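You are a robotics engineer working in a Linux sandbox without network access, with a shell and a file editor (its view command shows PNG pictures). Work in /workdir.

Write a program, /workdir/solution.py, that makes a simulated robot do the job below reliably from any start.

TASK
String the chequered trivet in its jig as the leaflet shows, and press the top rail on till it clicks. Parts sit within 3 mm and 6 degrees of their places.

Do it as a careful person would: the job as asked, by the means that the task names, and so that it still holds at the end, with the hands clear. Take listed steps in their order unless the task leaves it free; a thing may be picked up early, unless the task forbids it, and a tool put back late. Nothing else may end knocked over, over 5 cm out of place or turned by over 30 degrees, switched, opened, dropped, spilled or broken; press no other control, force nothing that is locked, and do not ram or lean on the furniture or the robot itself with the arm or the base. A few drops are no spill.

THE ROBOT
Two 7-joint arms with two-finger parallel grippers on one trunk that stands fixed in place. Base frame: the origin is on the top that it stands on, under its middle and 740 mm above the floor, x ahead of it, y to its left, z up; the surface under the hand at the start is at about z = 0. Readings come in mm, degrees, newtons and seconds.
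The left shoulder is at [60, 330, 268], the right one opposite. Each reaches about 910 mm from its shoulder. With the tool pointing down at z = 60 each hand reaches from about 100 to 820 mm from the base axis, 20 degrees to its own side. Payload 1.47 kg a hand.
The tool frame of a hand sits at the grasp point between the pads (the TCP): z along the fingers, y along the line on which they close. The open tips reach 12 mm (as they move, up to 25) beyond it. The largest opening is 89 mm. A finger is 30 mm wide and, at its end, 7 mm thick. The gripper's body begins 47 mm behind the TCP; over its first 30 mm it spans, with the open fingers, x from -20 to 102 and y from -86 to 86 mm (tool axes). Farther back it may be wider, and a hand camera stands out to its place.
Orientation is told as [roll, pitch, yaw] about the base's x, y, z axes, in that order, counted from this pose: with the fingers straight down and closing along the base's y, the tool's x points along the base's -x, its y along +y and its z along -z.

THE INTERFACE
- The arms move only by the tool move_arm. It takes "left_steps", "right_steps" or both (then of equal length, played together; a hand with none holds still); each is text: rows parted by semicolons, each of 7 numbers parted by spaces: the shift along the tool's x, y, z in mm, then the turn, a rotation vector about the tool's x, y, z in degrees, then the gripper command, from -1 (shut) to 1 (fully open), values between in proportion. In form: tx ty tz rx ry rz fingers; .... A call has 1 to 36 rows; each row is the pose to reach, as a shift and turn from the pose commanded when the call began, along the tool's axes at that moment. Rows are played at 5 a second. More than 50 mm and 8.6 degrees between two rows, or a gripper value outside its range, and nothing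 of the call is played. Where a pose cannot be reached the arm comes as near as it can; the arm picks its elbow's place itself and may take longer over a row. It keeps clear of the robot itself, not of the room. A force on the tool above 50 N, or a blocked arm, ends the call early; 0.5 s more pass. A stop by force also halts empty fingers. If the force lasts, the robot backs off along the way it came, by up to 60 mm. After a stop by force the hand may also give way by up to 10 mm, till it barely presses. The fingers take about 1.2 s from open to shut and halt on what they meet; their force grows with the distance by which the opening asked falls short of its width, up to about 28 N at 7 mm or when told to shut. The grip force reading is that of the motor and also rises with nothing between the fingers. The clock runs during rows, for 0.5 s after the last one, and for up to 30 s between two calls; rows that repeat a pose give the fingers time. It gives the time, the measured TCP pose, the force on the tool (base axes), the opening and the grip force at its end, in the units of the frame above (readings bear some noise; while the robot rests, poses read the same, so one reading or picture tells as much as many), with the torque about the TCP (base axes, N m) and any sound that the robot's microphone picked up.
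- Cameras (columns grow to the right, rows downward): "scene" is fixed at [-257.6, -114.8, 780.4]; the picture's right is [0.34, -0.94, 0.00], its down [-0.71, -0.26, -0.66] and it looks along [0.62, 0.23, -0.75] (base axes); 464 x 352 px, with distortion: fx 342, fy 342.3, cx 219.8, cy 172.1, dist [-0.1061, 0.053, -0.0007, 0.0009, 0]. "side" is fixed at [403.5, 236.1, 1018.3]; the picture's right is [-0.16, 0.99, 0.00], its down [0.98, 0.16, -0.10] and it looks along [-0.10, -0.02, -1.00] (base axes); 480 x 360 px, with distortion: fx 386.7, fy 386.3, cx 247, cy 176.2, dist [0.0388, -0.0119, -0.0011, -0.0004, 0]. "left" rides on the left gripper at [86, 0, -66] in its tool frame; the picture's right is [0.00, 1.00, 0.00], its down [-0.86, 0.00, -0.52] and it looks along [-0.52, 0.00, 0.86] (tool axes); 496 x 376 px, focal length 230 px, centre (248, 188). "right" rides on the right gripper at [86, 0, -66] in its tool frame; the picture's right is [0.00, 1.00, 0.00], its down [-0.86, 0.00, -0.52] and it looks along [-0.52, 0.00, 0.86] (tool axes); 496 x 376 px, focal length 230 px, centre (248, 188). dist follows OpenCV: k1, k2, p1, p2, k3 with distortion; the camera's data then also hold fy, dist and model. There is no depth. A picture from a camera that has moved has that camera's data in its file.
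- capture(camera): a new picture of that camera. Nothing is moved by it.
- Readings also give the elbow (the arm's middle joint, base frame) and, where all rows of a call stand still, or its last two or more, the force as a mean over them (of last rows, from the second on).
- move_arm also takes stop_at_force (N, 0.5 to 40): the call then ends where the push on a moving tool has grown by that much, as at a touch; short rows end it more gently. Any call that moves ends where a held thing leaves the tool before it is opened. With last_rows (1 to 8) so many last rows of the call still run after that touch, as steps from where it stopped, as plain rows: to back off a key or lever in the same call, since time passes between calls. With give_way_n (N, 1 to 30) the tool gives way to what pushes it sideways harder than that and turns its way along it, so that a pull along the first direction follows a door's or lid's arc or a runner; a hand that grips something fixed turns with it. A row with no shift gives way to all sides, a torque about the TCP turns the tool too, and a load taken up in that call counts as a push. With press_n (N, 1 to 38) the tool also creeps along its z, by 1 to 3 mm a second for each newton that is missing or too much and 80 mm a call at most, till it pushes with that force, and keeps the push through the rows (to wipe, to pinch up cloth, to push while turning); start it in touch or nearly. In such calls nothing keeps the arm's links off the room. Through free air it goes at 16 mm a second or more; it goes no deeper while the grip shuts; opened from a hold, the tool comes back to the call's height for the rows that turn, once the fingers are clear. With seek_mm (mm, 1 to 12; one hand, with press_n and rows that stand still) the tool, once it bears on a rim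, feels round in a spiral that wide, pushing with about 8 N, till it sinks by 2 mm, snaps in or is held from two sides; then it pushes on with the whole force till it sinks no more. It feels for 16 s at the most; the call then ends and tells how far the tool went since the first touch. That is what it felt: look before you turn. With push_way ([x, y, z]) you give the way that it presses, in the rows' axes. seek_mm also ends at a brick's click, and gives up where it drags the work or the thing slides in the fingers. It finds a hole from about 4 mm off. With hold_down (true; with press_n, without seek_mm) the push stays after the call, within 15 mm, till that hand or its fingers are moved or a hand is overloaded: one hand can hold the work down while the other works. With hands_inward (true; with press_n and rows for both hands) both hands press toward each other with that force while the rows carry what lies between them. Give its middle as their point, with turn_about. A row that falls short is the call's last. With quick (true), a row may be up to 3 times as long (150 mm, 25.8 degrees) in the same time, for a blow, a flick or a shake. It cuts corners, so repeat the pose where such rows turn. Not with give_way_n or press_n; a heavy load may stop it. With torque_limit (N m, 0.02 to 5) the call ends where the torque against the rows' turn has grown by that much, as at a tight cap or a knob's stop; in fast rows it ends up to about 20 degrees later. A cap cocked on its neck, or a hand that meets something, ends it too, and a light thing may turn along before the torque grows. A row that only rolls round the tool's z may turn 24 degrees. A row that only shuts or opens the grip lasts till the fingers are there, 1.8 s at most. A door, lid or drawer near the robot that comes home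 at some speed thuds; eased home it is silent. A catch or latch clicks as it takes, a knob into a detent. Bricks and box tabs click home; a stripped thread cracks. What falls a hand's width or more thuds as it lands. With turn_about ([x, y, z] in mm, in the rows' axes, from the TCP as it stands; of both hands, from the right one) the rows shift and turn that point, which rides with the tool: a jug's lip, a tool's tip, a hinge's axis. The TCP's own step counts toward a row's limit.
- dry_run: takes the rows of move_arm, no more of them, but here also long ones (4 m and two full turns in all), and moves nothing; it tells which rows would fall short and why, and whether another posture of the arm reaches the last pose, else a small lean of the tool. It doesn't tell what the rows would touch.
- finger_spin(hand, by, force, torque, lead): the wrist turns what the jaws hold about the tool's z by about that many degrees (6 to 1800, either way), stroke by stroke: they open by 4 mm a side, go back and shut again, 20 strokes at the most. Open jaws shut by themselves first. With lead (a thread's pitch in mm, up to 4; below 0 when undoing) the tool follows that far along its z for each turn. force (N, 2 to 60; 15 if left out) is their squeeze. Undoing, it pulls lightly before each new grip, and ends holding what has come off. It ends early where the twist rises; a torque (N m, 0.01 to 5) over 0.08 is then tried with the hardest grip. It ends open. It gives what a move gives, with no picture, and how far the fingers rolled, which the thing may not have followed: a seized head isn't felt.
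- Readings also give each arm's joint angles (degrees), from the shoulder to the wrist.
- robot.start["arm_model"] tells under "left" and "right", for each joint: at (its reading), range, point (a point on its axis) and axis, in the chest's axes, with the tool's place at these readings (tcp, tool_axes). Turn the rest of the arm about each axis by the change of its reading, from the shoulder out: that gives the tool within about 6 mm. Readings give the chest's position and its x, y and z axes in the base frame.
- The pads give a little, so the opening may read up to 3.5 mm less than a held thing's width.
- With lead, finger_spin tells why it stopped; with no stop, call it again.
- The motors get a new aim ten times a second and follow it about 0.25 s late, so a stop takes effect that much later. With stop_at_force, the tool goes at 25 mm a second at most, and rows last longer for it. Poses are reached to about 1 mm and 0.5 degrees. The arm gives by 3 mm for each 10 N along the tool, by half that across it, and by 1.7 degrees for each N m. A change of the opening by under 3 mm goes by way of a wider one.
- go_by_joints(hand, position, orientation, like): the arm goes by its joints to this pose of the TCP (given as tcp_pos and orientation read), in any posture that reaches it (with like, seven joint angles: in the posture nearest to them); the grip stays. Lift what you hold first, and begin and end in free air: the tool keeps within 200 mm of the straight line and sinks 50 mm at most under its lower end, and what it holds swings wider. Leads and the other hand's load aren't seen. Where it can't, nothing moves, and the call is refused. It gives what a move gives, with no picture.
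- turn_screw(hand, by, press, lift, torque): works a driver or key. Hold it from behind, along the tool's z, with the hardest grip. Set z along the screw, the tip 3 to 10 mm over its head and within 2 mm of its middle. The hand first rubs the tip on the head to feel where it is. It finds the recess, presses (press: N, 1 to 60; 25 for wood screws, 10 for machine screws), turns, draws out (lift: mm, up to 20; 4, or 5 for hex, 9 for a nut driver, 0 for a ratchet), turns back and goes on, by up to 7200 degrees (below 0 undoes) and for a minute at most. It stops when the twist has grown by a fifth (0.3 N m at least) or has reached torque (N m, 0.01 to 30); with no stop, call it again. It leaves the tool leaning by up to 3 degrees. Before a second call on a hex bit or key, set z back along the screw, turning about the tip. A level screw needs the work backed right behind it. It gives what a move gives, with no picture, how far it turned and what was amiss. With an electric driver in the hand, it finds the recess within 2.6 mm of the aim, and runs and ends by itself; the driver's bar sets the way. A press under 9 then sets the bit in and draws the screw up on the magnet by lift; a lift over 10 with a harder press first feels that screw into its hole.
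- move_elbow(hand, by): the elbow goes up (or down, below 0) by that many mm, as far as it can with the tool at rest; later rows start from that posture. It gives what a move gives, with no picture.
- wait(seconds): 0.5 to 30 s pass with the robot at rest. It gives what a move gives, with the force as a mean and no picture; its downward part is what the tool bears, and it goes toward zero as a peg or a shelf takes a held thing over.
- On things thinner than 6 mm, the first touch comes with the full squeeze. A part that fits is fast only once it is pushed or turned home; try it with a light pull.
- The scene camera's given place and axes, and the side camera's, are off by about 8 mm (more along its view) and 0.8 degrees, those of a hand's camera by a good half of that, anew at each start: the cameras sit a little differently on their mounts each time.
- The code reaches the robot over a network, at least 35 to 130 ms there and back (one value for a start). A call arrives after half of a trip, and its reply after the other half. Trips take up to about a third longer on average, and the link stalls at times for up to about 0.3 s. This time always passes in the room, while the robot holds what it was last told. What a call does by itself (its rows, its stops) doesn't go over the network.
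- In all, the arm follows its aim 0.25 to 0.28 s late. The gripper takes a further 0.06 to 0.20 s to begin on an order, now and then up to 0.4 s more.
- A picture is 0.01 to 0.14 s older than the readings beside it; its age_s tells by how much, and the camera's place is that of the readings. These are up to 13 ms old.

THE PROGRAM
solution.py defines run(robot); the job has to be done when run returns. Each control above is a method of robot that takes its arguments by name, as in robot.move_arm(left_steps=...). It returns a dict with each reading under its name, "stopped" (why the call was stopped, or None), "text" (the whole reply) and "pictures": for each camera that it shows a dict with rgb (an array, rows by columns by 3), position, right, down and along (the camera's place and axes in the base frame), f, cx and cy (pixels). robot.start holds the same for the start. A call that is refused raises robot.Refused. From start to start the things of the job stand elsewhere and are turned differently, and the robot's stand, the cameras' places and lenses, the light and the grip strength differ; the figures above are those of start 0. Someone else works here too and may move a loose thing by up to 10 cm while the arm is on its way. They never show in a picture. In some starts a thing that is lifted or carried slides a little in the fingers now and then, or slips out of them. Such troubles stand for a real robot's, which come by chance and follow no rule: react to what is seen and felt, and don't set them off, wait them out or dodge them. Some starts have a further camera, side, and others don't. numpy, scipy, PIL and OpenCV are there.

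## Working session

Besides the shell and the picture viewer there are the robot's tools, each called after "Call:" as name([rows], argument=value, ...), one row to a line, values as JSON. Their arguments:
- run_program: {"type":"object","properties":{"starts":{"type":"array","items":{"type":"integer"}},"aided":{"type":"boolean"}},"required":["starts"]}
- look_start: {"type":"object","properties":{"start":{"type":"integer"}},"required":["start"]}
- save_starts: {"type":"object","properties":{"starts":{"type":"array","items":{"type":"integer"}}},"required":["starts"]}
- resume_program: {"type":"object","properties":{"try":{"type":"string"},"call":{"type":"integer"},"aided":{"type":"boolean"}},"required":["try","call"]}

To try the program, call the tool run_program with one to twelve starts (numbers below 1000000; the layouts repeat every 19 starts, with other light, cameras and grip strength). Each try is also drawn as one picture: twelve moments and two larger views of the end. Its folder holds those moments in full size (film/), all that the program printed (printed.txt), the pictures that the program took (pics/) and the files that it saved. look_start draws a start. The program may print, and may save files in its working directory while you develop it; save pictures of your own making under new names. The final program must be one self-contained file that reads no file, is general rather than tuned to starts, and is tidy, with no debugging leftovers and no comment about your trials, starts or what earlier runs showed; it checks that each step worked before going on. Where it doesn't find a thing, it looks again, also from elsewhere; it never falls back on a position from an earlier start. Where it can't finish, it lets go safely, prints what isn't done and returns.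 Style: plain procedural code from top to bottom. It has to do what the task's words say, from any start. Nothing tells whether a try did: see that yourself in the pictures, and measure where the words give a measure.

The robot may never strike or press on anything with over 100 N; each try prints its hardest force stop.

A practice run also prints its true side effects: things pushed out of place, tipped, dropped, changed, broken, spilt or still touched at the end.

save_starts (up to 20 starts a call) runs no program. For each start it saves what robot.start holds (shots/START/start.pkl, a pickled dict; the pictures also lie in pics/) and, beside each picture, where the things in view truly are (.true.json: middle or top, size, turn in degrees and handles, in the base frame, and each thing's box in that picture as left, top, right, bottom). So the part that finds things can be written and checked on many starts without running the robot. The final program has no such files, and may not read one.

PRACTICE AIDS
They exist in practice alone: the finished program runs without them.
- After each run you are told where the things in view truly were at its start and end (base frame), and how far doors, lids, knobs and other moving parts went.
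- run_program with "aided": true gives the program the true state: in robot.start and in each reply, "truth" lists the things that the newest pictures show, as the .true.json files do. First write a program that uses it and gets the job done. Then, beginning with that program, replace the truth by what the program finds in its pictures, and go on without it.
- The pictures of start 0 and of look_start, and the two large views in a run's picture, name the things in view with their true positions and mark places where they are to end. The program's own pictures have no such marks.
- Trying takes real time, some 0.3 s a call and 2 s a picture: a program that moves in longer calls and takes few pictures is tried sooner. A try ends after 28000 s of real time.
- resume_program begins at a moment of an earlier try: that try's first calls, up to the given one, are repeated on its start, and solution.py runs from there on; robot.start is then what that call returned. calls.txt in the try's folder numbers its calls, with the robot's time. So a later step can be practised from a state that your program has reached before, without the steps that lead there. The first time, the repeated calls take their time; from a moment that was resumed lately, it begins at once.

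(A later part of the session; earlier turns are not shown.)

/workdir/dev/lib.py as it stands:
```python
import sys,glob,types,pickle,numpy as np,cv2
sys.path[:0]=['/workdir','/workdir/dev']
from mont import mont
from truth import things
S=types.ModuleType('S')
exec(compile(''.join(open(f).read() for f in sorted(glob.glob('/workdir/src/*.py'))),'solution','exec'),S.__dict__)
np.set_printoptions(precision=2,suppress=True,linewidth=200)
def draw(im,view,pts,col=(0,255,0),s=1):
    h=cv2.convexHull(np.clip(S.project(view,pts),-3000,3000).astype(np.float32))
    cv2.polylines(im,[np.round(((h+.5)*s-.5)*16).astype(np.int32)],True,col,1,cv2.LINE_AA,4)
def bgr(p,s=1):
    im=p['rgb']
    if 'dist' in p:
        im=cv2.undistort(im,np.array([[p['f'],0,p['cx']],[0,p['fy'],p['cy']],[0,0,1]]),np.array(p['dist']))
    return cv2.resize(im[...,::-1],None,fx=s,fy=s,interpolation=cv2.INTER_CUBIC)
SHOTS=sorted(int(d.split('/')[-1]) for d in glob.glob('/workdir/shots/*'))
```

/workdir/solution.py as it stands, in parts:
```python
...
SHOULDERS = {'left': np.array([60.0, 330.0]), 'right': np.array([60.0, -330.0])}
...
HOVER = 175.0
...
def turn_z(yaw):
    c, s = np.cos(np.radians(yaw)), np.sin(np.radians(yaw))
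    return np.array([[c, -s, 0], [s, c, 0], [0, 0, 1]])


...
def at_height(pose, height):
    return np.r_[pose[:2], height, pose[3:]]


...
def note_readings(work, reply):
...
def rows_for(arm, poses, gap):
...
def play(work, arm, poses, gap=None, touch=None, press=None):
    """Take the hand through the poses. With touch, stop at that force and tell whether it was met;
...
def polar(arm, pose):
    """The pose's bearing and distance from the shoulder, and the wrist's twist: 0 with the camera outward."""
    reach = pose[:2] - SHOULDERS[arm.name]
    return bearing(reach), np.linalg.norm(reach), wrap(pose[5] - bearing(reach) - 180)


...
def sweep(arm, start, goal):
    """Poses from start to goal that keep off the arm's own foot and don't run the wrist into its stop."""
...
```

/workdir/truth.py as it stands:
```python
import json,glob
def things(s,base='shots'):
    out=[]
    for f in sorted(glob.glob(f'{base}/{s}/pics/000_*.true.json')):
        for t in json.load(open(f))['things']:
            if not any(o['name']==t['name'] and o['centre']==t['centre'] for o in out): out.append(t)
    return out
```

Call:
run_program(starts=[0,1,2,3,4,5,6,7,8,9,10,11], aided=true)

```text
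start 0: the program ran to its end; ended at 855 s after 825 calls; force stops 0; side effects: none; picture: runs/017_start0/film.png
truly, at the start (base frame, mm): rod rail middle [523.0, 174.0, 72.0], turned -153.0 degrees; large pale block middle [454.0, 321.0, 19.0], turned -6.0 degrees; large dark block middle [356.0, -28.0, 10.0], turned -130.0 degrees; large pale block middle [389.0, 95.0, 19.0], turned -141.0 degrees; large dark block middle [233.0, -36.0, 10.0], turned 100.0 degrees; large pale block middle [447.0, 224.0, 19.0], turned 42.0 degrees; large dark block middle [328.0, -114.0, 10.0], turned 151.0 degrees; large pale block middle [250.0, 159.0, 19.0], turned 19.0 degrees; large dark block middle [120.0, -119.0, 10.0], turned -163.0 degrees; large pale block middle [350.0, 367.0, 19.0], turned 83.0 degrees; large dark block middle [326.0, 256.0, 10.0], turned -87.0 degrees; large pale block middle [612.0, 308.0, 19.0], turned 83.0 degrees; large dark block middle [255.0, 26.0, 10.0], turned 153.0 degrees; top rail middle [-2.0, 129.0, 10.0], turned 38.0 degrees; trivet leaflet middle [595.0, 14.0, 133.0], turned -134.0 degrees; rail holder middle [523.0, 174.0, 13.0], turned -153.0 degrees
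truly, at the end (base frame, mm): rod rail middle [333.0, 149.0, 68.0], turned -135.0 degrees; large pale block middle [312.0, 128.0, 52.0], turned 45.0 degrees; large dark block middle [306.0, 121.0, 81.0], turned -136.0 degrees; large pale block middle [298.0, 115.0, 52.0], turned -135.0 degrees; large dark block middle [305.0, 122.0, 100.0], turned 45.0 degrees; large pale block middle [340.0, 156.0, 91.0], turned 45.0 degrees; large dark block middle [361.0, 176.0, 81.0], turned -135.0 degrees; large pale block middle [326.0, 142.0, 91.0], turned 45.0 degrees; large dark block middle [361.0, 176.0, 100.0], turned -135.0 degrees; large pale block middle [368.0, 183.0, 52.0], turned 45.0 degrees; large dark block middle [332.0, 149.0, 43.0], turned -135.0 degrees; large pale block middle [354.0, 169.0, 52.0], turned 45.0 degrees; large dark block middle [334.0, 149.0, 62.0], turned -135.0 degrees; top rail middle [-2.0, 129.0, 10.0], turned 38.0 degrees; trivet leaflet middle [595.0, 14.0, 133.0], turned -134.0 degrees
Trying again, as the part is no longer where it was seen.
Not done: no top rail part could be picked up. 13 of 14 parts are fitted.

start 1: the program ran to its end; ended at 492 s after 372 calls; force stops 0; side effects: none; picture: runs/017_start1/film.png
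truly, at the start (base frame, mm): rod rail middle [416.0, 228.0, 72.0], turned -79.0 degrees; large pale block middle [157.0, 79.0, 19.0], turned 72.0 degrees; large dark block middle [258.0, -64.0, 10.0], turned -67.0 degrees; large pale block middle [253.0, -11.0, 19.0], turned -161.0 degrees; large dark block middle [156.0, -284.0, 10.0], turned 36.0 degrees; large pale block middle [347.0, 148.0, 19.0], turned -67.0 degrees; large dark block middle [390.0, -152.0, 10.0], turned 168.0 degrees; large pale block middle [195.0, 113.0, 19.0], turned -8.0 degrees; large dark block middle [429.0, -15.0, 10.0], turned -15.0 degrees; large pale block middle [180.0, 12.0, 19.0], turned -72.0 degrees; large dark block middle [135.0, -80.0, 10.0], turned 5.0 degrees; large pale block middle [262.0, 86.0, 19.0], turned -172.0 degrees; large dark block middle [411.0, -209.0, 10.0], turned -60.0 degrees; top rail middle [427.0, -378.0, 10.0], turned 71.0 degrees; trivet leaflet middle [592.0, -34.0, 133.0], turned -90.0 degrees; rail holder middle [416.0, 228.0, 13.0], turned -79.0 degrees
truly, at the end (base frame, mm): rod rail middle [330.0, -10.0, 68.0], turned -90.0 degrees; large pale block middle [331.0, -1.0, 91.0], turned 90.0 degrees; large dark block middle [331.0, -10.0, 43.0], turned -89.0 degrees; large pale block middle [331.0, -59.0, 52.0], turned -89.0 degrees; large dark block middle [330.0, 29.0, 100.0], turned -90.0 degrees; large pale block middle [330.0, 19.0, 52.0], turned -90.0 degrees; large dark block middle [330.0, -11.0, 62.0], turned 90.0 degrees; large pale block middle [331.0, -20.0, 91.0], turned -89.0 degrees; large dark block middle [330.0, -49.0, 81.0], turned -89.0 degrees; large pale block middle [330.0, 39.0, 52.0], turned -90.0 degrees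; large dark block middle [330.0, 28.0, 81.0], turned -90.0 degrees; large pale block middle [331.0, -40.0, 52.0], turned 91.0 degrees; large dark block middle [331.0, -49.0, 100.0], turned 91.0 degrees; top rail middle [330.0, -10.0, 120.0], turned 90.0 degrees; ribbed roller middle [275.0, -795.0, 25.0], turned -90.0 degrees; axle middle [460.0, -785.0, 69.0], turned -90.0 degrees
Trying again, as the part is no longer where it was seen.
The trivet is strung and the top rail has clicked.

start 2: the program ran to its end; ended at 878 s after 854 calls; force stops 0; side effects: none; picture: runs/017_start2/film.png
truly, at the start (base frame, mm): rod rail middle [431.0, 191.0, 72.0], turned -88.0 degrees; large pale block middle [445.0, -56.0, 19.0], turned 54.0 degrees; large dark block middle [455.0, -168.0, 10.0], turned 132.0 degrees; large pale block middle [109.0, 180.0, 19.0], turned -101.0 degrees; large dark block middle [441.0, -111.0, 10.0], turned -105.0 degrees; large pale block middle [364.0, 106.0, 19.0], turned -63.0 degrees; large dark block middle [487.0, -251.0, 10.0], turned 50.0 degrees; large pale block middle [433.0, 307.0, 19.0], turned 108.0 degrees; large dark block middle [177.0, -92.0, 10.0], turned -89.0 degrees; large pale block middle [332.0, 174.0, 19.0], turned 156.0 degrees; large dark block middle [334.0, -215.0, 10.0], turned -68.0 degrees; large pale block middle [427.0, 85.0, 19.0], turned -15.0 degrees; large dark block middle [234.0, -267.0, 10.0], turned 86.0 degrees; top rail middle [411.0, -327.0, 10.0], turned -93.0 degrees; rail holder middle [431.0, 191.0, 13.0], turned -88.0 degrees; trivet leaflet middle [608.0, 2.0, 133.0], turned -92.0 degrees
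truly, at the end (base frame, mm): rod rail middle [330.0, -10.0, 68.0], turned 90.0 degrees; large pale block middle [329.0, -39.0, 52.0], turned 90.0 degrees; large dark block middle [455.0, -168.0, 10.0], turned 132.0 degrees; large pale block middle [109.0, 180.0, 19.0], turned -101.0 degrees; large dark block middle [330.0, -9.0, 43.0], turned -90.0 degrees; large pale block middle [330.0, -58.0, 52.0], turned -90.0 degrees; large dark block middle [487.0, -251.0, 10.0], turned 50.0 degrees; large pale block middle [329.0, -19.0, 91.0], turned 90.0 degrees; large dark block middle [331.0, -10.0, 62.0], turned -90.0 degrees; large pale block middle [330.0, 20.0, 52.0], turned 90.0 degrees; large dark block middle [334.0, -215.0, 10.0], turned -68.0 degrees; large pale block middle [329.0, 39.0, 52.0], turned -90.0 degrees; large dark block middle [234.0, -267.0, 10.0], turned 86.0 degrees; top rail middle [411.0, -327.0, 10.0], turned -93.0 degrees; axle middle [460.0, -785.0, 69.0], turned -90.0 degrees; ribbed roller middle [350.0, -795.0, 25.0], turned -90.0 degrees
Not done: no pale part that can be picked up was found. 8 of 14 parts are fitted.

start 3: the program ran to its end; ended at 530 s after 380 calls; force stops 0; side effects: none; picture: runs/017_start3/film.png
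truly, at the start (base frame, mm): rod rail middle [398.0, 356.0, 72.0], turned -103.0 degrees; large pale block middle [206.0, 160.0, 19.0], turned -18.0 degrees; large dark block middle [199.0, -64.0, 10.0], turned 70.0 degrees; large pale block middle [268.0, 235.0, 19.0], turned -8.0 degrees; large dark block middle [444.0, 173.0, 10.0], turned 66.0 degrees; large pale block middle [414.0, 229.0, 19.0], turned -24.0 degrees; large dark block middle [242.0, 75.0, 10.0], turned -66.0 degrees; large pale block middle [343.0, 201.0, 19.0], turned -102.0 degrees; large dark block middle [135.0, 15.0, 10.0], turned 2.0 degrees; large pale block middle [423.0, 19.0, 19.0], turned 168.0 degrees; large dark block middle [208.0, -301.0, 10.0], turned -99.0 degrees; large pale block middle [398.0, 107.0, 19.0], turned 55.0 degrees; large dark block middle [466.0, 72.0, 10.0], turned 129.0 degrees; top rail middle [375.0, -250.0, 10.0], turned 8.0 degrees; rail holder middle [398.0, 356.0, 13.0], turned -103.0 degrees; trivet leaflet middle [620.0, 86.0, 133.0], turned -89.0 degrees
truly, at the end (base frame, mm): rod rail middle [330.0, 90.0, 68.0], turned -90.0 degrees; large pale block middle [330.0, 139.0, 52.0], turned 90.0 degrees; large dark block middle [329.0, 129.0, 81.0], turned 90.0 degrees; large pale block middle [331.0, 120.0, 52.0], turned -90.0 degrees; large dark block middle [330.0, 51.0, 81.0], turned -90.0 degrees; large pale block middle [330.0, 81.0, 91.0], turned -90.0 degrees; large dark block middle [330.0, 90.0, 62.0], turned -90.0 degrees; large pale block middle [329.0, 100.0, 91.0], turned -89.0 degrees; large dark block middle [331.0, 90.0, 43.0], turned 90.0 degrees; large pale block middle [330.0, 61.0, 52.0], turned 92.0 degrees; large dark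 block middle [330.0, 130.0, 100.0], turned -90.0 degrees; large pale block middle [330.0, 41.0, 52.0], turned -91.0 degrees; large dark block middle [330.0, 51.0, 100.0], turned 90.0 degrees; top rail middle [330.0, 90.0, 120.0], turned 90.0 degrees; axle middle [460.0, -685.0, 69.0], turned -90.0 degrees; ribbed roller middle [350.0, -695.0, 25.0], turned -90.0 degrees
Trying again, as the part slipped out of the fingers.
Trying again, as the part is no longer where it was seen.
Trying again, as the part slipped out of the fingers.
The trivet is strung and the top rail has clicked.

start 4: the program ran to its end; ended at 706 s after 488 calls; force stops 0; side effects: none; picture: runs/017_start4/film.png
truly, at the start (base frame, mm): rod rail middle [329.0, 171.0, 72.0], turned -112.0 degrees; large pale block middle [119.0, -76.0, 19.0], turned -114.0 degrees; large dark block middle [379.0, -259.0, 10.0], turned -65.0 degrees; large pale block middle [394.0, -74.0, 19.0], turned -38.0 degrees; large dark block middle [215.0, -97.0, 10.0], turned -153.0 degrees; large pale block middle [215.0, 75.0, 19.0], turned -162.0 degrees; large dark block middle [318.0, -244.0, 10.0], turned -175.0 degrees; large pale block middle [242.0, 150.0, 19.0], turned -103.0 degrees; large dark block middle [486.0, -323.0, 10.0], turned -42.0 degrees; large pale block middle [355.0, -71.0, 19.0], turned -164.0 degrees; large dark block middle [362.0, -342.0, 10.0], turned -84.0 degrees; large pale block middle [276.0, 313.0, 19.0], turned 67.0 degrees; large dark block middle [405.0, 9.0, 10.0], turned -17.0 degrees; top rail middle [328.0, -443.0, 10.0], turned -79.0 degrees; trivet leaflet middle [572.0, -22.0, 133.0], turned -91.0 degrees; rail holder middle [329.0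, 171.0, 13.0], turned -112.0 degrees
truly, at the end (base frame, mm): rod rail middle [280.0, -60.0, 68.0], turned -90.0 degrees; large pale block middle [280.0, -69.0, 91.0], turned -90.0 degrees; large dark block middle [281.0, -98.0, 81.0], turned -90.0 degrees; large pale block middle [280.0, -89.0, 52.0], turned 90.0 degrees; large dark block middle [281.0, -59.0, 43.0], turned -90.0 degrees; large pale block middle [281.0, -30.0, 52.0], turned -90.0 degrees; large dark block middle [281.0, -59.0, 62.0], turned -90.0 degrees; large pale block middle [280.0, -11.0, 52.0], turned -90.0 degrees; large dark block middle [304.0, -57.0, 20.0], turned 82.0 degrees; large pale block middle [280.0, -108.0, 52.0], turned -90.0 degrees; large dark block middle [280.0, -99.0, 100.0], turned -90.0 degrees; large pale block middle [280.0, -50.0, 91.0], turned 90.0 degrees; large dark block middle [280.0, -20.0, 81.0], turned -90.0 degrees; top rail middle [328.0, -443.0, 10.0], turned -79.0 degrees; ribbed roller middle [225.0, -845.0, 25.0], turned -90.0 degrees; ribbed roller middle [300.0, -845.0, 25.0], turned -90.0 degrees
Trying again, as the part slipped out of the fingers.
Not done: no dark part that can be picked up was found. 12 of 14 parts are fitted.

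start 5: the program ran to its end; ended at 505 s after 331 calls; force stops 0; side effects: none; picture: runs/017_start5/film.png
truly, at the start (base frame, mm): rod rail middle [452.0, 157.0, 72.0], turned -87.0 degrees; large pale block middle [366.0, 131.0, 19.0], turned 32.0 degrees; large dark block middle [441.0, -361.0, 10.0], turned 6.0 degrees; large pale block middle [314.0, 216.0, 19.0], turned -16.0 degrees; large dark block middle [401.0, -43.0, 10.0], turned 73.0 degrees; large pale block middle [480.0, -45.0, 19.0], turned -73.0 degrees; large dark block middle [419.0, -125.0, 10.0], turned -12.0 degrees; large pale block middle [211.0, -173.0, 19.0], turned 79.0 degrees; large dark block middle [270.0, -288.0, 10.0], turned 5.0 degrees; large pale block middle [467.0, -2.0, 19.0], turned -50.0 degrees; large dark block middle [147.0, -144.0, 10.0], turned -173.0 degrees; large pale block middle [334.0, 289.0, 19.0], turned -157.0 degrees; large dark block middle [212.0, -51.0, 10.0], turned -179.0 degrees; top rail middle [388.0, -317.0, 10.0], turned -176.0 degrees; rail holder middle [452.0, 157.0, 13.0], turned -87.0 degrees; trivet leaflet middle [622.0, -39.0, 133.0], turned -90.0 degrees
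truly, at the end (base frame, mm): rod rail middle [330.0, -60.0, 68.0], turned -90.0 degrees; large pale block middle [330.0, -31.0, 52.0], turned 90.0 degrees; large dark block middle [329.0, -21.0, 100.0], turned 90.0 degrees; large pale block middle [330.0, -69.0, 91.0], turned -90.0 degrees; large dark block middle [330.0, -60.0, 43.0], turned 90.0 degrees; large pale block middle [329.0, -11.0, 52.0], turned -90.0 degrees; large dark block middle [330.0, -60.0, 62.0], turned -90.0 degrees; large pale block middle [330.0, -89.0, 52.0], turned -90.0 degrees; large dark block middle [330.0, -98.0, 100.0], turned -90.0 degrees; large pale block middle [329.0, -109.0, 52.0], turned -90.0 degrees; large dark block middle [330.0, -98.0, 81.0], turned -90.0 degrees; large pale block middle [330.0, -50.0, 91.0], turned 90.0 degrees; large dark block middle [330.0, -21.0, 81.0], turned -90.0 degrees; top rail middle [330.0, -60.0, 120.0], turned -89.0 degrees; ribbed roller middle [275.0, -845.0, 25.0], turned -90.0 degrees; ribbed roller middle [350.0, -845.0, 25.0], turned -90.0 degrees
The trivet is strung and the top rail has clicked.

start 6: the program ran to its end; ended at 475 s after 312 calls; force stops 0; side effects: none; picture: runs/017_start6/film.png
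truly, at the start (base frame, mm): rod rail middle [386.0, 269.0, 72.0], turned -108.0 degrees; large pale block middle [474.0, 395.0, 19.0], turned -38.0 degrees; large dark block middle [416.0, 71.0, 10.0], turned -39.0 degrees; large pale block middle [248.0, 278.0, 19.0], turned 101.0 degrees; large dark block middle [463.0, 13.0, 10.0], turned 8.0 degrees; large pale block middle [241.0, 172.0, 19.0], turned -145.0 degrees; large dark block middle [280.0, -255.0, 10.0], turned 103.0 degrees; large pale block middle [199.0, 20.0, 19.0], turned 12.0 degrees; large dark block middle [248.0, 67.0, 10.0], turned -131.0 degrees; large pale block middle [208.0, 339.0, 19.0], turned -37.0 degrees; large dark block middle [339.0, -169.0, 10.0], turned 97.0 degrees; large pale block middle [426.0, 395.0, 19.0], turned -138.0 degrees; large dark block middle [470.0, -62.0, 10.0], turned 145.0 degrees; top rail middle [147.0, -190.0, 10.0], turned 8.0 degrees; trivet leaflet middle [607.0, 50.0, 133.0], turned -89.0 degrees; rail holder middle [386.0, 269.0, 13.0], turned -108.0 degrees
truly, at the end (base frame, mm): rod rail middle [330.0, 40.0, 68.0], turned -90.0 degrees; large pale block middle [330.0, 49.0, 91.0], turned -90.0 degrees; large dark block middle [331.0, 39.0, 62.0], turned -90.0 degrees; large pale block middle [331.0, 88.0, 52.0], turned 88.0 degrees; large dark block middle [330.0, 0.0, 81.0], turned 90.0 degrees; large pale block middle [330.0, 10.0, 52.0], turned -90.0 degrees; large dark block middle [330.0, 79.0, 100.0], turned 90.0 degrees; large pale block middle [330.0, -9.0, 52.0], turned 90.0 degrees; large dark block middle [331.0, 40.0, 43.0], turned -89.0 degrees; large pale block middle [330.0, 68.0, 52.0], turned -89.0 degrees; large dark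 block middle [331.0, 78.0, 81.0], turned 90.0 degrees; large pale block middle [331.0, 29.0, 91.0], turned 90.0 degrees; large dark block middle [331.0, 0.0, 100.0], turned 90.0 degrees; top rail middle [330.0, 40.0, 120.0], turned 90.0 degrees; ribbed roller middle [275.0, -745.0, 25.0], turned -90.0 degrees; axle middle [460.0, -735.0, 69.0], turned -90.0 degrees
The trivet is strung and the top rail has clicked.

start 7: the program ran to its end; ended at 612 s after 738 calls; force stops 0; side effects: none; picture: runs/017_start7/film.png
truly, at the start (base frame, mm): rod rail middle [400.0, 210.0, 72.0], turned -90.0 degrees; large pale block middle [222.0, 166.0, 19.0], turned 177.0 degrees; large dark block middle [182.0, -289.0, 10.0], turned -40.0 degrees; large pale block middle [202.0, -20.0, 19.0], turned -97.0 degrees; large dark block middle [274.0, -285.0, 10.0], turned 81.0 degrees; large pale block middle [344.0, 279.0, 19.0], turned 88.0 degrees; large dark block middle [211.0, -196.0, 10.0], turned 10.0 degrees; large pale block middle [392.0, 32.0, 19.0], turned 85.0 degrees; large dark block middle [191.0, 95.0, 10.0], turned -156.0 degrees; large pale block middle [362.0, 82.0, 19.0], turned 154.0 degrees; large dark block middle [307.0, 165.0, 10.0], turned -173.0 degrees; large pale block middle [105.0, 199.0, 19.0], turned 72.0 degrees; large dark block middle [44.0, -179.0, 10.0], turned 72.0 degrees; top rail middle [338.0, -365.0, 10.0], turned -175.0 degrees; trivet leaflet middle [545.0, 57.0, 133.0], turned -88.0 degrees; rail holder middle [400.0, 210.0, 13.0], turned -90.0 degrees
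truly, at the end (base frame, mm): rod rail middle [280.0, -10.0, 68.0], turned 90.0 degrees; large pale block middle [280.0, 19.0, 52.0], turned -90.0 degrees; large dark block middle [182.0, -289.0, 10.0], turned -40.0 degrees; large pale block middle [280.0, -58.0, 52.0], turned -90.0 degrees; large dark block middle [274.0, -285.0, 10.0], turned 81.0 degrees; large pale block middle [280.0, -19.0, 91.0], turned 89.0 degrees; large dark block middle [211.0, -196.0, 10.0], turned 10.0 degrees; large pale block middle [281.0, -39.0, 52.0], turned 90.0 degrees; large dark block middle [280.0, -10.0, 43.0], turned -90.0 degrees; large pale block middle [280.0, 38.0, 52.0], turned 90.0 degrees; large dark block middle [280.0, -10.0, 62.0], turned -90.0 degrees; large pale block middle [105.0, 199.0, 19.0], turned 72.0 degrees; large dark block middle [44.0, -179.0, 10.0], turned 72.0 degrees; top rail middle [338.0, -365.0, 10.0], turned -175.0 degrees; ribbed roller middle [225.0, -795.0, 25.0], turned -90.0 degrees; ribbed roller middle [300.0, -795.0, 25.0], turned -90.0 degrees
Not done: no pale part that can be picked up was found. 8 of 14 parts are fitted.

start 8: the program ran to its end; ended at 827 s after 839 calls; force stops 0; side effects: none; picture: runs/017_start8/film.png
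truly, at the start (base frame, mm): rod rail middle [412.0, 165.0, 72.0], turned -89.0 degrees; large pale block middle [337.0, 131.0, 19.0], turned -34.0 degrees; large dark block middle [411.0, -174.0, 10.0], turned 116.0 degrees; large pale block middle [73.0, 148.0, 19.0], turned -67.0 degrees; large dark block middle [377.0, -324.0, 10.0], turned -17.0 degrees; large pale block middle [199.0, 169.0, 19.0], turned 107.0 degrees; large dark block middle [383.0, -51.0, 10.0], turned 64.0 degrees; large pale block middle [145.0, 91.0, 19.0], turned 87.0 degrees; large dark block middle [138.0, -1.0, 10.0], turned 120.0 degrees; large pale block middle [81.0, 201.0, 19.0], turned 61.0 degrees; large dark block middle [191.0, 43.0, 10.0], turned -60.0 degrees; large pale block middle [182.0, 264.0, 19.0], turned 78.0 degrees; large dark block middle [358.0, -180.0, 10.0], turned -55.0 degrees; top rail middle [162.0, -259.0, 10.0], turned 119.0 degrees; trivet leaflet middle [564.0, -42.0, 133.0], turned -90.0 degrees; rail holder middle [412.0, 165.0, 13.0], turned -89.0 degrees
truly, at the end (base frame, mm): rod rail middle [280.0, -10.0, 68.0], turned -90.0 degrees; large pale block middle [281.0, -59.0, 52.0], turned -90.0 degrees; large dark block middle [281.0, 29.0, 81.0], turned 90.0 degrees; large pale block middle [280.0, 19.0, 52.0], turned -90.0 degrees; large dark block middle [280.0, 29.0, 100.0], turned 90.0 degrees; large pale block middle [280.0, 38.0, 52.0], turned 90.0 degrees; large dark block middle [280.0, -11.0, 62.0], turned 90.0 degrees; large pale block middle [280.0, -40.0, 52.0], turned 90.0 degrees; large dark block middle [281.0, -49.0, 81.0], turned 90.0 degrees; large pale block middle [280.0, -20.0, 91.0], turned -90.0 degrees; large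 dark block middle [280.0, -10.0, 43.0], turned -90.0 degrees; large pale block middle [280.0, -1.0, 91.0], turned -90.0 degrees; large dark block middle [280.0, -49.0, 100.0], turned -90.0 degrees; top rail middle [162.0, -259.0, 10.0], turned 119.0 degrees; ribbed roller middle [225.0, -795.0, 25.0], turned -90.0 degrees; ribbed roller middle [300.0, -795.0, 25.0], turned -90.0 degrees
Not done: no top rail part that can be picked up was found. 13 of 14 parts are fitted.

start 9: the program ran to its end; ended at 659 s after 478 calls; force stops 0; side effects: none; picture: runs/017_start9/film.png
truly, at the start (base frame, mm): rod rail middle [333.0, 140.0, 72.0], turned -106.0 degrees; large pale block middle [57.0, 60.0, 19.0], turned -58.0 degrees; large dark block middle [428.0, -123.0, 10.0], turned 12.0 degrees; large pale block middle [176.0, 58.0, 19.0], turned -14.0 degrees; large dark block middle [170.0, -267.0, 10.0], turned 172.0 degrees; large pale block middle [149.0, -34.0, 19.0], turned -19.0 degrees; large dark block middle [407.0, -25.0, 10.0], turned 101.0 degrees; large pale block middle [217.0, 210.0, 19.0], turned -66.0 degrees; large dark block middle [154.0, -189.0, 10.0], turned 164.0 degrees; large pale block middle [180.0, 18.0, 19.0], turned -59.0 degrees; large dark block middle [218.0, -378.0, 10.0], turned 49.0 degrees; large pale block middle [254.0, 145.0, 19.0], turned -72.0 degrees; large dark block middle [315.0, -434.0, 10.0], turned -145.0 degrees; top rail middle [373.0, -229.0, 10.0], turned 103.0 degrees; trivet leaflet middle [569.0, -60.0, 133.0], turned -90.0 degrees; rail holder middle [333.0, 140.0, 13.0], turned -106.0 degrees
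truly, at the end (base frame, mm): rod rail middle [280.0, -60.0, 68.0], turned -90.0 degrees; large pale block middle [57.0, 60.0, 19.0], turned -58.0 degrees; large dark block middle [428.0, -123.0, 10.0], turned 12.0 degrees; large pale block middle [281.0, -11.0, 52.0], turned -90.0 degrees; large dark block middle [158.0, -239.0, 10.0], turned -170.0 degrees; large pale block middle [279.0, -89.0, 52.0], turned 90.0 degrees; large dark block middle [407.0, -25.0, 10.0], turned 101.0 degrees; large pale block middle [280.0, -70.0, 91.0], turned -90.0 degrees; large dark block middle [281.0, -60.0, 43.0], turned 90.0 degrees; large pale block middle [280.0, -109.0, 52.0], turned -90.0 degrees; large dark block middle [280.0, -60.0, 62.0], turned -90.0 degrees; large pale block middle [280.0, -31.0, 52.0], turned -90.0 degrees; large dark block middle [315.0, -434.0, 10.0], turned -145.0 degrees; top rail middle [373.0, -229.0, 10.0], turned 103.0 degrees; ribbed roller middle [225.0, -845.0, 25.0], turned -90.0 degrees; ribbed roller middle [300.0, -845.0, 25.0], turned -90.0 degrees
Trying again, as the left hand did not get there: .
Not done: no pale part that can be picked up was found. 8 of 14 parts are fitted.

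start 10: the program ran to its end; ended at 482 s after 357 calls; force stops 0; side effects: none; picture: runs/017_start10/film.png
truly, at the start (base frame, mm): rod rail middle [435.0, 220.0, 72.0], turned -81.0 degrees; large pale block middle [433.0, 44.0, 19.0], turned -167.0 degrees; large dark block middle [478.0, -46.0, 10.0], turned 72.0 degrees; large pale block middle [257.0, 259.0, 19.0], turned -102.0 degrees; large dark block middle [159.0, -22.0, 10.0], turned 179.0 degrees; large pale block middle [433.0, 472.0, 19.0], turned 127.0 degrees; large dark block middle [170.0, -181.0, 10.0], turned 152.0 degrees; large pale block middle [411.0, 108.0, 19.0], turned -61.0 degrees; large dark block middle [197.0, 23.0, 10.0], turned 80.0 degrees; large pale block middle [192.0, 84.0, 19.0], turned -71.0 degrees; large dark block middle [259.0, -65.0, 10.0], turned -128.0 degrees; large pale block middle [236.0, 1.0, 19.0], turned -72.0 degrees; large dark block middle [337.0, -201.0, 10.0], turned -173.0 degrees; top rail middle [255.0, -318.0, 10.0], turned 144.0 degrees; rail holder middle [435.0, 220.0, 13.0], turned -81.0 degrees; trivet leaflet middle [606.0, 11.0, 133.0], turned -89.0 degrees
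truly, at the end (base frame, mm): rod rail middle [330.0, 40.0, 68.0], turned 90.0 degrees; large pale block middle [331.0, 12.0, 52.0], turned 90.0 degrees; large dark block middle [331.0, 2.0, 81.0], turned 90.0 degrees; large pale block middle [330.0, 31.0, 91.0], turned -90.0 degrees; large dark block middle [330.0, 2.0, 100.0], turned 90.0 degrees; large pale block middle [331.0, 50.0, 91.0], turned 90.0 degrees; large dark block middle [331.0, 79.0, 100.0], turned 90.0 degrees; large pale block middle [331.0, 89.0, 52.0], turned -90.0 degrees; large dark block middle [330.0, 41.0, 43.0], turned 90.0 degrees; large pale block middle [330.0, 70.0, 52.0], turned -91.0 degrees; large dark block middle [331.0, 41.0, 62.0], turned -90.0 degrees; large pale block middle [331.0, -8.0, 52.0], turned -89.0 degrees; large dark block middle [331.0, 79.0, 81.0], turned -90.0 degrees; top rail middle [330.0, 40.0, 120.0], turned 90.0 degrees; ribbed roller middle [275.0, -745.0, 25.0], turned -90.0 degrees; axle middle [460.0, -735.0, 69.0], turned -90.0 degrees
Trying again, as the fingers did not shut on the part.
The trivet is strung and the top rail has clicked.

start 11: the program ran to its end; ended at 673 s after 569 calls; force stops 0; side effects: none; picture: runs/017_start11/film.png
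truly, at the start (base frame, mm): rod rail middle [434.0, 197.0, 72.0], turned -88.0 degrees; large pale block middle [316.0, 248.0, 19.0], turned 136.0 degrees; large dark block middle [338.0, -382.0, 10.0], turned -36.0 degrees; large pale block middle [221.0, 63.0, 19.0], turned 87.0 degrees; large dark block middle [223.0, -243.0, 10.0], turned -46.0 degrees; large pale block middle [170.0, 220.0, 19.0], turned 15.0 degrees; large dark block middle [265.0, -139.0, 10.0], turned -167.0 degrees; large pale block middle [210.0, -24.0, 19.0], turned -61.0 degrees; large dark block middle [373.0, -197.0, 10.0], turned -71.0 degrees; large pale block middle [371.0, 199.0, 19.0], turned 21.0 degrees; large dark block middle [476.0, -104.0, 10.0], turned 111.0 degrees; large pale block middle [268.0, 146.0, 19.0], turned -120.0 degrees; large dark block middle [315.0, -313.0, 10.0], turned 175.0 degrees; top rail middle [439.0, 47.0, 10.0], turned 57.0 degrees; rail holder middle [434.0, 197.0, 13.0], turned -88.0 degrees; trivet leaflet middle [619.0, -10.0, 133.0], turned -90.0 degrees
truly, at the end (base frame, mm): rod rail middle [330.0, -10.0, 68.0], turned 90.0 degrees; large pale block middle [331.0, -19.0, 91.0], turned 90.0 degrees; large dark block middle [331.0, 30.0, 81.0], turned 90.0 degrees; large pale block middle [330.0, -39.0, 52.0], turned 90.0 degrees; large dark block middle [330.0, -48.0, 100.0], turned -90.0 degrees; large pale block middle [331.0, 0.0, 91.0], turned 90.0 degrees; large dark block middle [331.0, -10.0, 43.0], turned -90.0 degrees; large pale block middle [331.0, -58.0, 52.0], turned -90.0 degrees; large dark block middle [330.0, -49.0, 81.0], turned -90.0 degrees; large pale block middle [330.0, 19.0, 52.0], turned -90.0 degrees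; large dark block middle [330.0, -10.0, 62.0], turned 90.0 degrees; large pale block middle [330.0, 39.0, 52.0], turned -90.0 degrees; large dark block middle [331.0, 29.0, 100.0], turned -90.0 degrees; top rail middle [330.0, -10.0, 120.0], turned 90.0 degrees; ribbed roller middle [275.0, -795.0, 25.0], turned -90.0 degrees; axle middle [460.0, -785.0, 69.0], turned -90.0 degrees
The trivet is strung and the top rail has clicked.
```

```bash
cd /workdir; for s in 0 2 7 8 9; do echo "== $s"; f=runs/017_start$s/out.txt; n=$(grep -n '>> do_step' $f | tail -n1 | cut -d: -f1); tail -n +$n $f | grep -E 'choose_part|look_cl|shift_part|>> grip' | head -4 | cut -c1-150; tail -n +$n $f | grep 'dry' | sed -E 's/.*dry //; s/would fall short: row [0-9, ]*\(row [0-9]+://; s/short by [^;]*;//' | cut -c1-110 | sort | uniq -c | sort -rn | head -4; done; tail -qn1 runs/017_start*/out.txt | tr '\n' ';'
```

```text
== 0
480 << choose_part top rail = <top rail [-0.5 133.9 9.7] y38 h19 m0.81 d1537 t0 Y0.21>
497 << look_closely . <top rail [-0.5 133.9 9.7] y38 h19 m0.81 d1537 t1 Y0.21> = <top rail [-0.9 129.8 9.7] y38 h19 m0.97 d294 t1 Y0.19>
497 >> shift_part <top rail [-0.9 129.8 9.7] y38 h19 m0.97 d294 t1 Y0.19>
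507 << choose_part top rail = <top rail [-0.9 129.8 9.7] y38 h19 m0.97 d294 t1 Y0.19>
    101 right hand  the arm would meet the other arm;  no clear posture reaches the last pose from here; it does with 
     59 every row is in reach
     52 right hand  the arm would meet the other arm;  another posture of the arm reaches the last pose)
     46 left hand  joint 2, 4 at its end (1 is at the shoulder);  another posture of the arm reaches the last pose)
== 2
323 << choose_part pale = <pale [108.4 180.5 19.5] y80 h39 m0.93 d333 t1 Y0.33>
335 << look_closely . <pale [108.4 180.5 19.5] y80 h39 m0.93 d333 t2 Y0.33> = <pale [108.5 180.4 19.5] y79 h39 m0.92 d340 t2 Y0.33>
343 >> shift_part <pale [108.5 180.4 19.5] y79 h39 m0.92 d340 t2 Y0.33>
343 << choose_part pale = <pale [108.5 180.4 19.5] y79 h39 m0.92 d340 t2 Y0.33>
    142 right hand  the arm would meet the other arm;  no clear posture reaches the last pose from here; it does with 
     86 every row is in reach
     60 right hand  the arm would meet the other arm;  another posture of the arm reaches the last pose)
     56 right hand  the arm would meet the other arm;  no clear posture reaches the last pose from here)
== 7
313 << choose_part pale = <pale [105.4 198.4 19.5] y73 h39 m0.50 d2070 t1 Y0.36>
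323 << look_closely . <pale [105.4 198.4 19.5] y73 h39 m0.50 d2070 t2 Y0.36> = <pale [105.8 198.7 19.5] y69 h39 m0.92 d652 t2 Y0.61>
327 >> shift_part <pale [105.8 198.7 19.5] y69 h39 m0.92 d652 t2 Y0.61>
327 << choose_part pale = <pale [105.8 198.7 19.5] y69 h39 m0.92 d652 t2 Y0.61>
    157 right hand  the arm would meet the other arm;  no clear posture reaches the last pose from here; it does with 
     47 right hand  the arm would meet the other arm;  another posture of the arm reaches the last pose)
     45 right hand  the arm would meet the other arm;  no clear posture reaches the last pose from here)
     41 every row is in reach
== 8
482 << choose_part top rail = <top rail [161.3 -260.6 9.7] y120 h19 m0.93 d1029 t0 Y0.36>
497 << look_closely . <top rail [161.3 -260.6 9.7] y120 h19 m0.93 d1029 t1 Y0.36> = <top rail [162.0 -259.3 9.7] y120 h19 m0.97 d287 t1 Y0.18>
504 >> shift_part <top rail [162.0 -259.3 9.7] y120 h19 m0.97 d287 t1 Y0.18>
504 << choose_part top rail = <top rail [162.0 -259.3 9.7] y120 h19 m0.97 d287 t1 Y0.18>
    177 left hand  the arm would meet the other arm;  no clear posture reaches the last pose from here; it does with t
     84 right hand  the arm would meet the robot's body;  no clear posture reaches the last pose from here; it does wi
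     43 every row is in reach
     35 left hand  the arm would meet the other arm;  no clear posture reaches the last pose from here)
== 9
381 << choose_part pale = <pale [55.6 70.0 9.7] y109 h19 m0.80 d12238 t0 Y0.51>
384 << look_closely . <pale [55.6 70.0 9.7] y109 h19 m0.80 d12238 t1 Y0.51> = <pale [56.9 60.0 19.5] y122 h39 m0.77 d590 t1 Y0.36>
384 >> shift_part <pale [56.9 60.0 19.5] y122 h39 m0.77 d590 t1 Y0.36>
384 << choose_part pale = <pale [56.9 60.0 19.5] y122 h39 m0.77 d590 t1 Y0.36>
     48 every row is in reach
     26 right hand  the arm would meet the other arm;  no clear posture reaches the last pose from here)
     10 left hand  the arm would meet the robot's body;  no clear posture reaches the last pose from here)
      4 left hand  the arm would meet the robot's body;  another posture of the arm reaches the last pose)
854 REAL 1697 CPU 86;492 REAL 928 CPU 32;482 REAL 937 CPU 35;673 REAL 1386 CPU 43;878 REAL 1862 CPU 79;530 REAL 976 CPU 41;706 REAL 1258 CPU 44;505 REAL 965 CPU 32;475 REAL 946 CPU 31;612 REAL 1583 CPU 64;827 REAL 1957 CPU 70;659 REAL 1166 CPU 59;
```

```bash
cd /workdir && f=$(ls runs/017_start9/film/* | tail -n1); python dev/mont.py shots/9/pics/*scene.png shots/0/pics/*scene.png $(ls shots/*/pics/*side.png | grep -E 'shots/(0|7|8|2|9)/' | head -2) -s 1.4 -o v/m.png; ls shots/*/pics/*side.png | tr '\n' ' '
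```

```text
shots/0/pics/000_side.png shots/1/pics/000_side.png shots/10/pics/000_side.png shots/1000/pics/000_side.png shots/11/pics/000_side.png shots/112/pics/000_side.png shots/12/pics/000_side.png shots/13/pics/000_side.png shots/14/pics/000_side.png shots/15/pics/000_side.png shots/16/pics/000_side.png shots/17/pics/000_side.png shots/18/pics/000_side.png shots/19/pics/000_side.png shots/2/pics/000_side.png shots/20/pics/000_side.png shots/2001/pics/000_side.png shots/21/pics/000_side.png shots/22/pics/000_side.png shots/26/pics/000_side.png shots/3/pics/000_side.png shots/3002/pics/000_side.png shots/31/pics/000_side.png shots/36/pics/000_side.png shots/4/pics/000_side.png shots/4003/pics/000_side.png shots/5/pics/000_side.png shots/5004/pics/000_side.png shots/55/pics/000_side.png shots/6/pics/000_side.png shots/6005/pics/000_side.png shots/7/pics/000_side.png shots/7006/pics/000_side.png shots/74/pics/000_side.png shots/8/pics/000_side.png shots/8007/pics/000_side.png shots/9/pics/000_side.png shots/9008/pics/000_side.png shots/93/pics/000_side.png 
```

View /workdir/v/m.png

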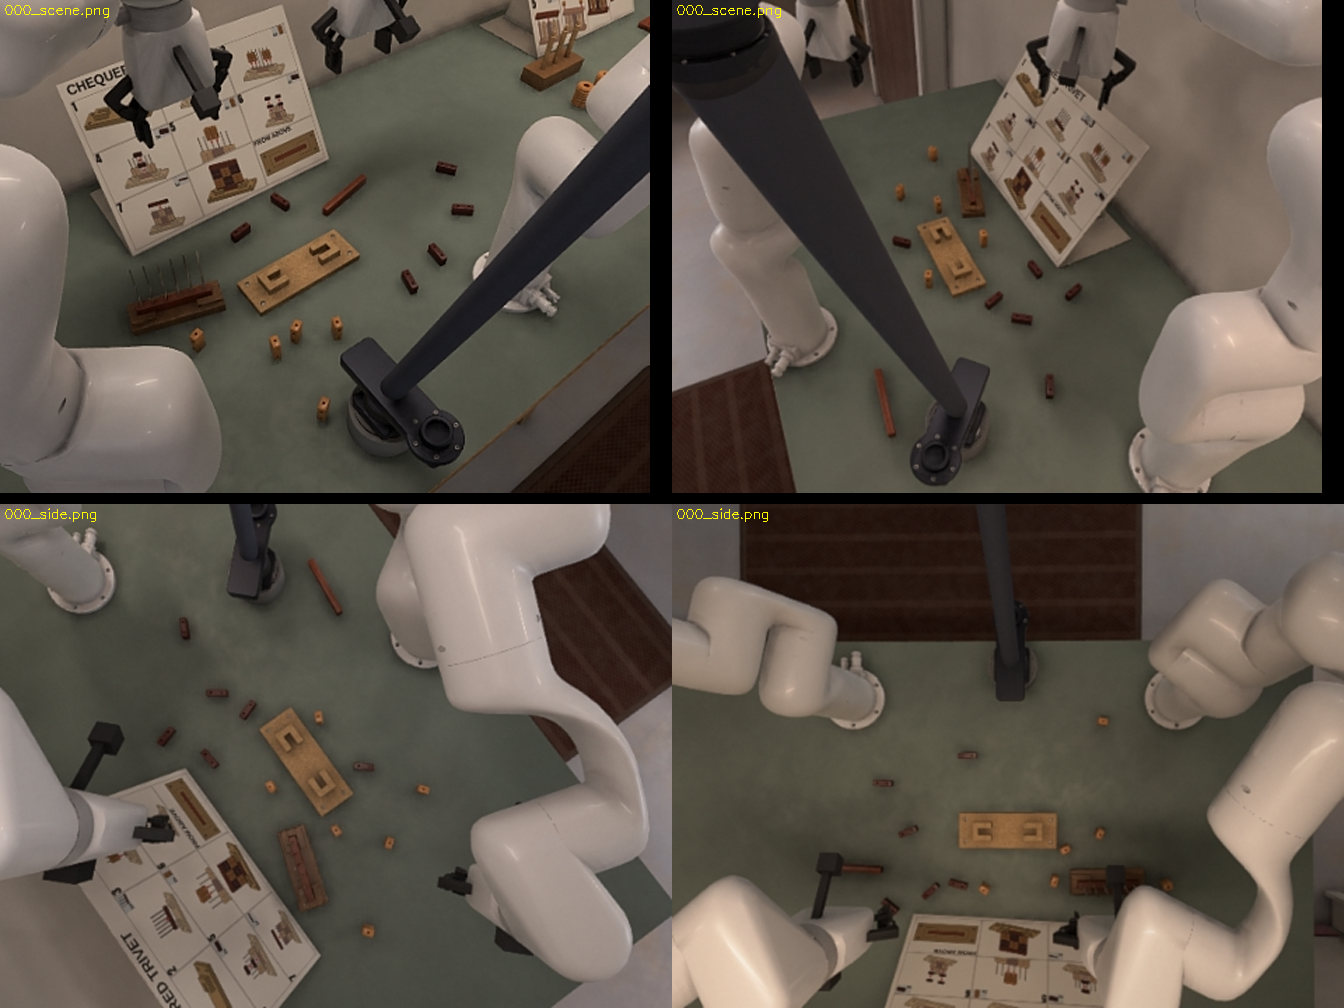

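```bash
cd /workdir && python - <<'E'
import sys;sys.path.insert(0,'dev')
from lib import *
import json
for s in range(19):
    T=json.load(open(glob.glob(f'shots/{s}/pics/*side.true.json')[0])) if glob.glob(f'shots/{s}/pics/*side.true.json') else None
    seen={}
    for f in glob.glob(f'shots/{s}/**/*.true.json',recursive=True):
        T=json.load(open(f)); T=T['things'] if isinstance(T,dict) and 'things' in T else T
        for t in T:
            if 'block' in t['name'] or 'top rail' in t['name']: seen[tuple(t['centre'])]=t
    out=[]
    for c,t in seen.items():
        c=np.array(c[:2]);d=min(np.linalg.norm(c-v) for v in S.SHOULDERS.values())
        if d<185 or (c[0]<130 and abs(c[1])<130): out.append(f"{t['name'].split()[-2]}({c[0]:.0f},{c[1]:.0f})y{t['yaw']%180:.0f} d{d:.0f}")
    print(s,*out)
E
cat src/*.py > solution.py; cat >> solution.py <<'E'

def run(robot):
    out=open('o.txt','w')
    work = SimpleNamespace(robot=robot, arms=[], heard='')
    for name in SHOULDERS:
        work.arms.append(SimpleNamespace(name=name, gap=24, load=None, width=3, parked=False, mount=np.zeros(6),wrist_sense=np.sign(robot.start['arm_model'][name]['axis'][6][2]) if 'arm_model' in robot.start else (1 if name=='left' else -1)))
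    note_readings(work, robot.start)
    for arm in work.arms: arm.pose = arm.measured
    L,R=work.arms
    def go(arm,az,r,z,tw):
        goal=np.r_[SHOULDERS[arm.name]+r*turn_z(az)[:2,0],z,0,0,az+180+tw]
        play(work,arm,sweep(arm,arm.pose,goal),24)
    def test(arm,pose):
        hover=at_height(pose,HOVER)
        way=sweep(arm,arm.pose,hover)+[pose]
        way=[way[k] for k in np.unique(np.linspace(0,len(way)-1,12).round().astype(int))]+[hover,pose]
        try: t=robot.dry_run(**rows_for(arm,way,24))['text']
        except robot.Refused: return '?'
        if 'every row' in t: return 'R'
        c='p' if 'another posture' in t else 'l' if 'it does with' in t else '.'
        return c
    def grid(arm,pts,pitches):
        for p in pts:
            rows=[]
            for pitch in pitches:
                s=''
                for tw in range(-150,151,50):
                    pose=np.r_[p,32,0,pitch,0];pose[5]=polar(arm,pose)[0]+180+tw
                    s+=test(arm,pose)
                rows.append(f'{pitch}:{s}')
            print(arm.name,p,*rows,file=out,flush=True)
    pts=[(105,199),(109,180),(162,259),(0,129),(57,60)]
    go(R,0,330,330,0)
    for az,r in ((90,320),(45,320),(0,320),(125,400),(60,500)):
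        go(L,az,r,350,0); print('LEFT AT',az,r,L.joints,file=out)
        grid(R,pts,(0,))
    go(L,90,320,350,0)
    grid(R,pts,(20,40))
    go(R,-90,320,350,0); go(L,0,330,330,0)
    grid(L,pts,(0,-20,-40,20,40))
E
```

```text
0 dark(120,-119)y17 d219 top(-2,129)y38 d210
1 dark(156,-284)y36 d106
2 pale(109,180)y79 d158
3 dark(208,-301)y81 d151
4 pale(119,-76)y66 d261
5
6 pale(208,339)y143 d148 top(147,-190)y8 d165
7 dark(182,-289)y140 d129 pale(105,199)y72 d139 dark(44,-179)y72 d152
8 pale(73,148)y113 d182 pale(81,201)y61 d131 pale(182,264)y78 d139 top(162,-259)y119 d124
9 pale(57,60)y122 d270 dark(170,-267)y172 d127 dark(154,-189)y164 d169 dark(218,-378)y49 d165
10
11 dark(223,-243)y134 d185 pale(170,220)y15 d156
12 pale(209,326)y171 d149 dark(173,282)y126 d123
13 pale(198,292)y40 d143 top(168,-221)y44 d153
14 dark(127,19)y39 d318 pale(134,201)y83 d149 top(234,-371)y25 d179
15 dark(152,-428)y36 d134
16 dark(214,-293)y147 d158 top(202,-367)y32 d147
17
18 pale(55,190)y176 d140
```

Call:
resume_program(try="runs/017_start7", call=1)

```text
start 7: the program ran to its end; ended at 73 s after 433 calls; force stops 0; side effects: none; picture: runs/018_start7/film.png
truly, at the start (base frame, mm): rod rail middle [400.0, 210.0, 72.0], turned -90.0 degrees; large pale block middle [222.0, 166.0, 19.0], turned 177.0 degrees; large dark block middle [182.0, -289.0, 10.0], turned -40.0 degrees; large pale block middle [202.0, -20.0, 19.0], turned -97.0 degrees; large dark block middle [274.0, -285.0, 10.0], turned 81.0 degrees; large pale block middle [344.0, 279.0, 19.0], turned 88.0 degrees; large dark block middle [211.0, -196.0, 10.0], turned 10.0 degrees; large pale block middle [392.0, 32.0, 19.0], turned 85.0 degrees; large dark block middle [191.0,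 95.0, 10.0], turned -156.0 degrees; large pale block middle [362.0, 82.0, 19.0], turned 154.0 degrees; large dark block middle [307.0, 165.0, 10.0], turned -173.0 degrees; large pale block middle [105.0, 199.0, 19.0], turned 72.0 degrees; large dark block middle [44.0, -179.0, 10.0], turned 72.0 degrees; top rail middle [338.0, -365.0, 10.0], turned -175.0 degrees; trivet leaflet middle [545.0, 57.0, 133.0], turned -88.0 degrees; rail holder middle [400.0, 210.0, 13.0], turned -90.0 degrees
truly, at the end (base frame, mm): rod rail middle [400.0, 210.0, 72.0], turned -90.0 degrees; large pale block middle [222.0, 166.0, 19.0], turned 177.0 degrees; large dark block middle [182.0, -289.0, 10.0], turned -40.0 degrees; large pale block middle [202.0, -20.0, 19.0], turned -97.0 degrees; large dark block middle [274.0, -285.0, 10.0], turned 81.0 degrees; large pale block middle [344.0, 279.0, 19.0], turned 88.0 degrees; large dark block middle [211.0, -196.0, 10.0], turned 10.0 degrees; large pale block middle [392.0, 32.0, 19.0], turned 85.0 degrees; large dark block middle [191.0, 95.0, 10.0], turned -156.0 degrees; large pale block middle [362.0, 82.0, 19.0], turned 154.0 degrees; large dark block middle [307.0, 165.0, 10.0], turned -173.0 degrees; large pale block middle [105.0, 199.0, 19.0], turned 72.0 degrees; large dark block middle [44.0, -179.0, 10.0], turned 72.0 degrees; top rail middle [338.0, -365.0, 10.0], turned -175.0 degrees; rail holder middle [400.0, 210.0, 13.0], turned -90.0 degrees; ribbed roller middle [225.0, -795.0, 25.0], turned -90.0 degrees
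```

```bash
cd /workdir && d=$(ls -d runs/*_start7 | tail -n1); cat $d/o.txt
```

```text
LEFT AT 90 320 [-50.9, -36.1, -27.4, 124.8, -15.7, 88.1, 16.8]
right (105, 199) 0:lllllll
right (109, 180) 0:lllllll
right (162, 259) 0:lllllll
right (0, 129) 0:RRRRRRp
right (57, 60) 0:lRRR.Rl
LEFT AT 45 320 [-29.9, -30.9, -10.7, 124.9, -5.9, 85.7, 6.2]
right (105, 199) 0:lllllll
right (109, 180) 0:lllllll
right (162, 259) 0:lllllll
right (0, 129) 0:RRpRRRp
right (57, 60) 0:lRRR.Rl
LEFT AT 0 320 [-9.1, -30.9, 6.7, 125.2, 3.6, 85.7, -3.7]
right (105, 199) 0:lllllll
right (109, 180) 0:lllllll
right (162, 259) 0:lllllll
right (0, 129) 0:RRppRRp
right (57, 60) 0:lRRR.Rl
LEFT AT 125 400 [-64.1, -25.3, -48.3, 111.8, -18.5, 85.8, 16.9]
right (105, 199) 0:lllllll
right (109, 180) 0:pppllpp
right (162, 259) 0:lllllll
right (0, 129) 0:RRRRRRp
right (57, 60) 0:lRRR.Rl
LEFT AT 60 500 [-35.3, 5.0, -26.4, 91.2, 2.5, 84.3, -1.7]
right (105, 199) 0:lllllll
right (109, 180) 0:lllllll
right (162, 259) 0:lllllll
right (0, 129) 0:RRRRRRp
right (57, 60) 0:lRRR.Rl
right (105, 199) 20:llppppl 40:.lppppl
right (109, 180) 20:llppppl 40:lpppppl
right (162, 259) 20:lllplpl 40:..lpppl
right (0, 129) 20:ppllRpl 40:ppplRpl
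right (57, 60) 20:RllllpR 40:pl.lRll
left (105, 199) 0:lpppppl -20:lpRRRll -40:lRRRRll 20:RRlllpR 40:RRl.lRR
left (109, 180) 0:ppppppp -20:lpRRRpl -40:lRRRRRl 20:RRpllRR 40:RRllpRR
left (162, 259) 0:lllllll -20:llRRRll -40:.lRRRl. 20:lllllll 40:Rl...lR
left (0, 129) 0:RRRpRRR -20:lRplRRp -40:lRplRRp 20:RRpppRR 40:lRplpRp
left (57, 60) 0:lllRlRR -20:pllllRR -40:pl.llpp 20:lRRplll 40:lpRplll
```

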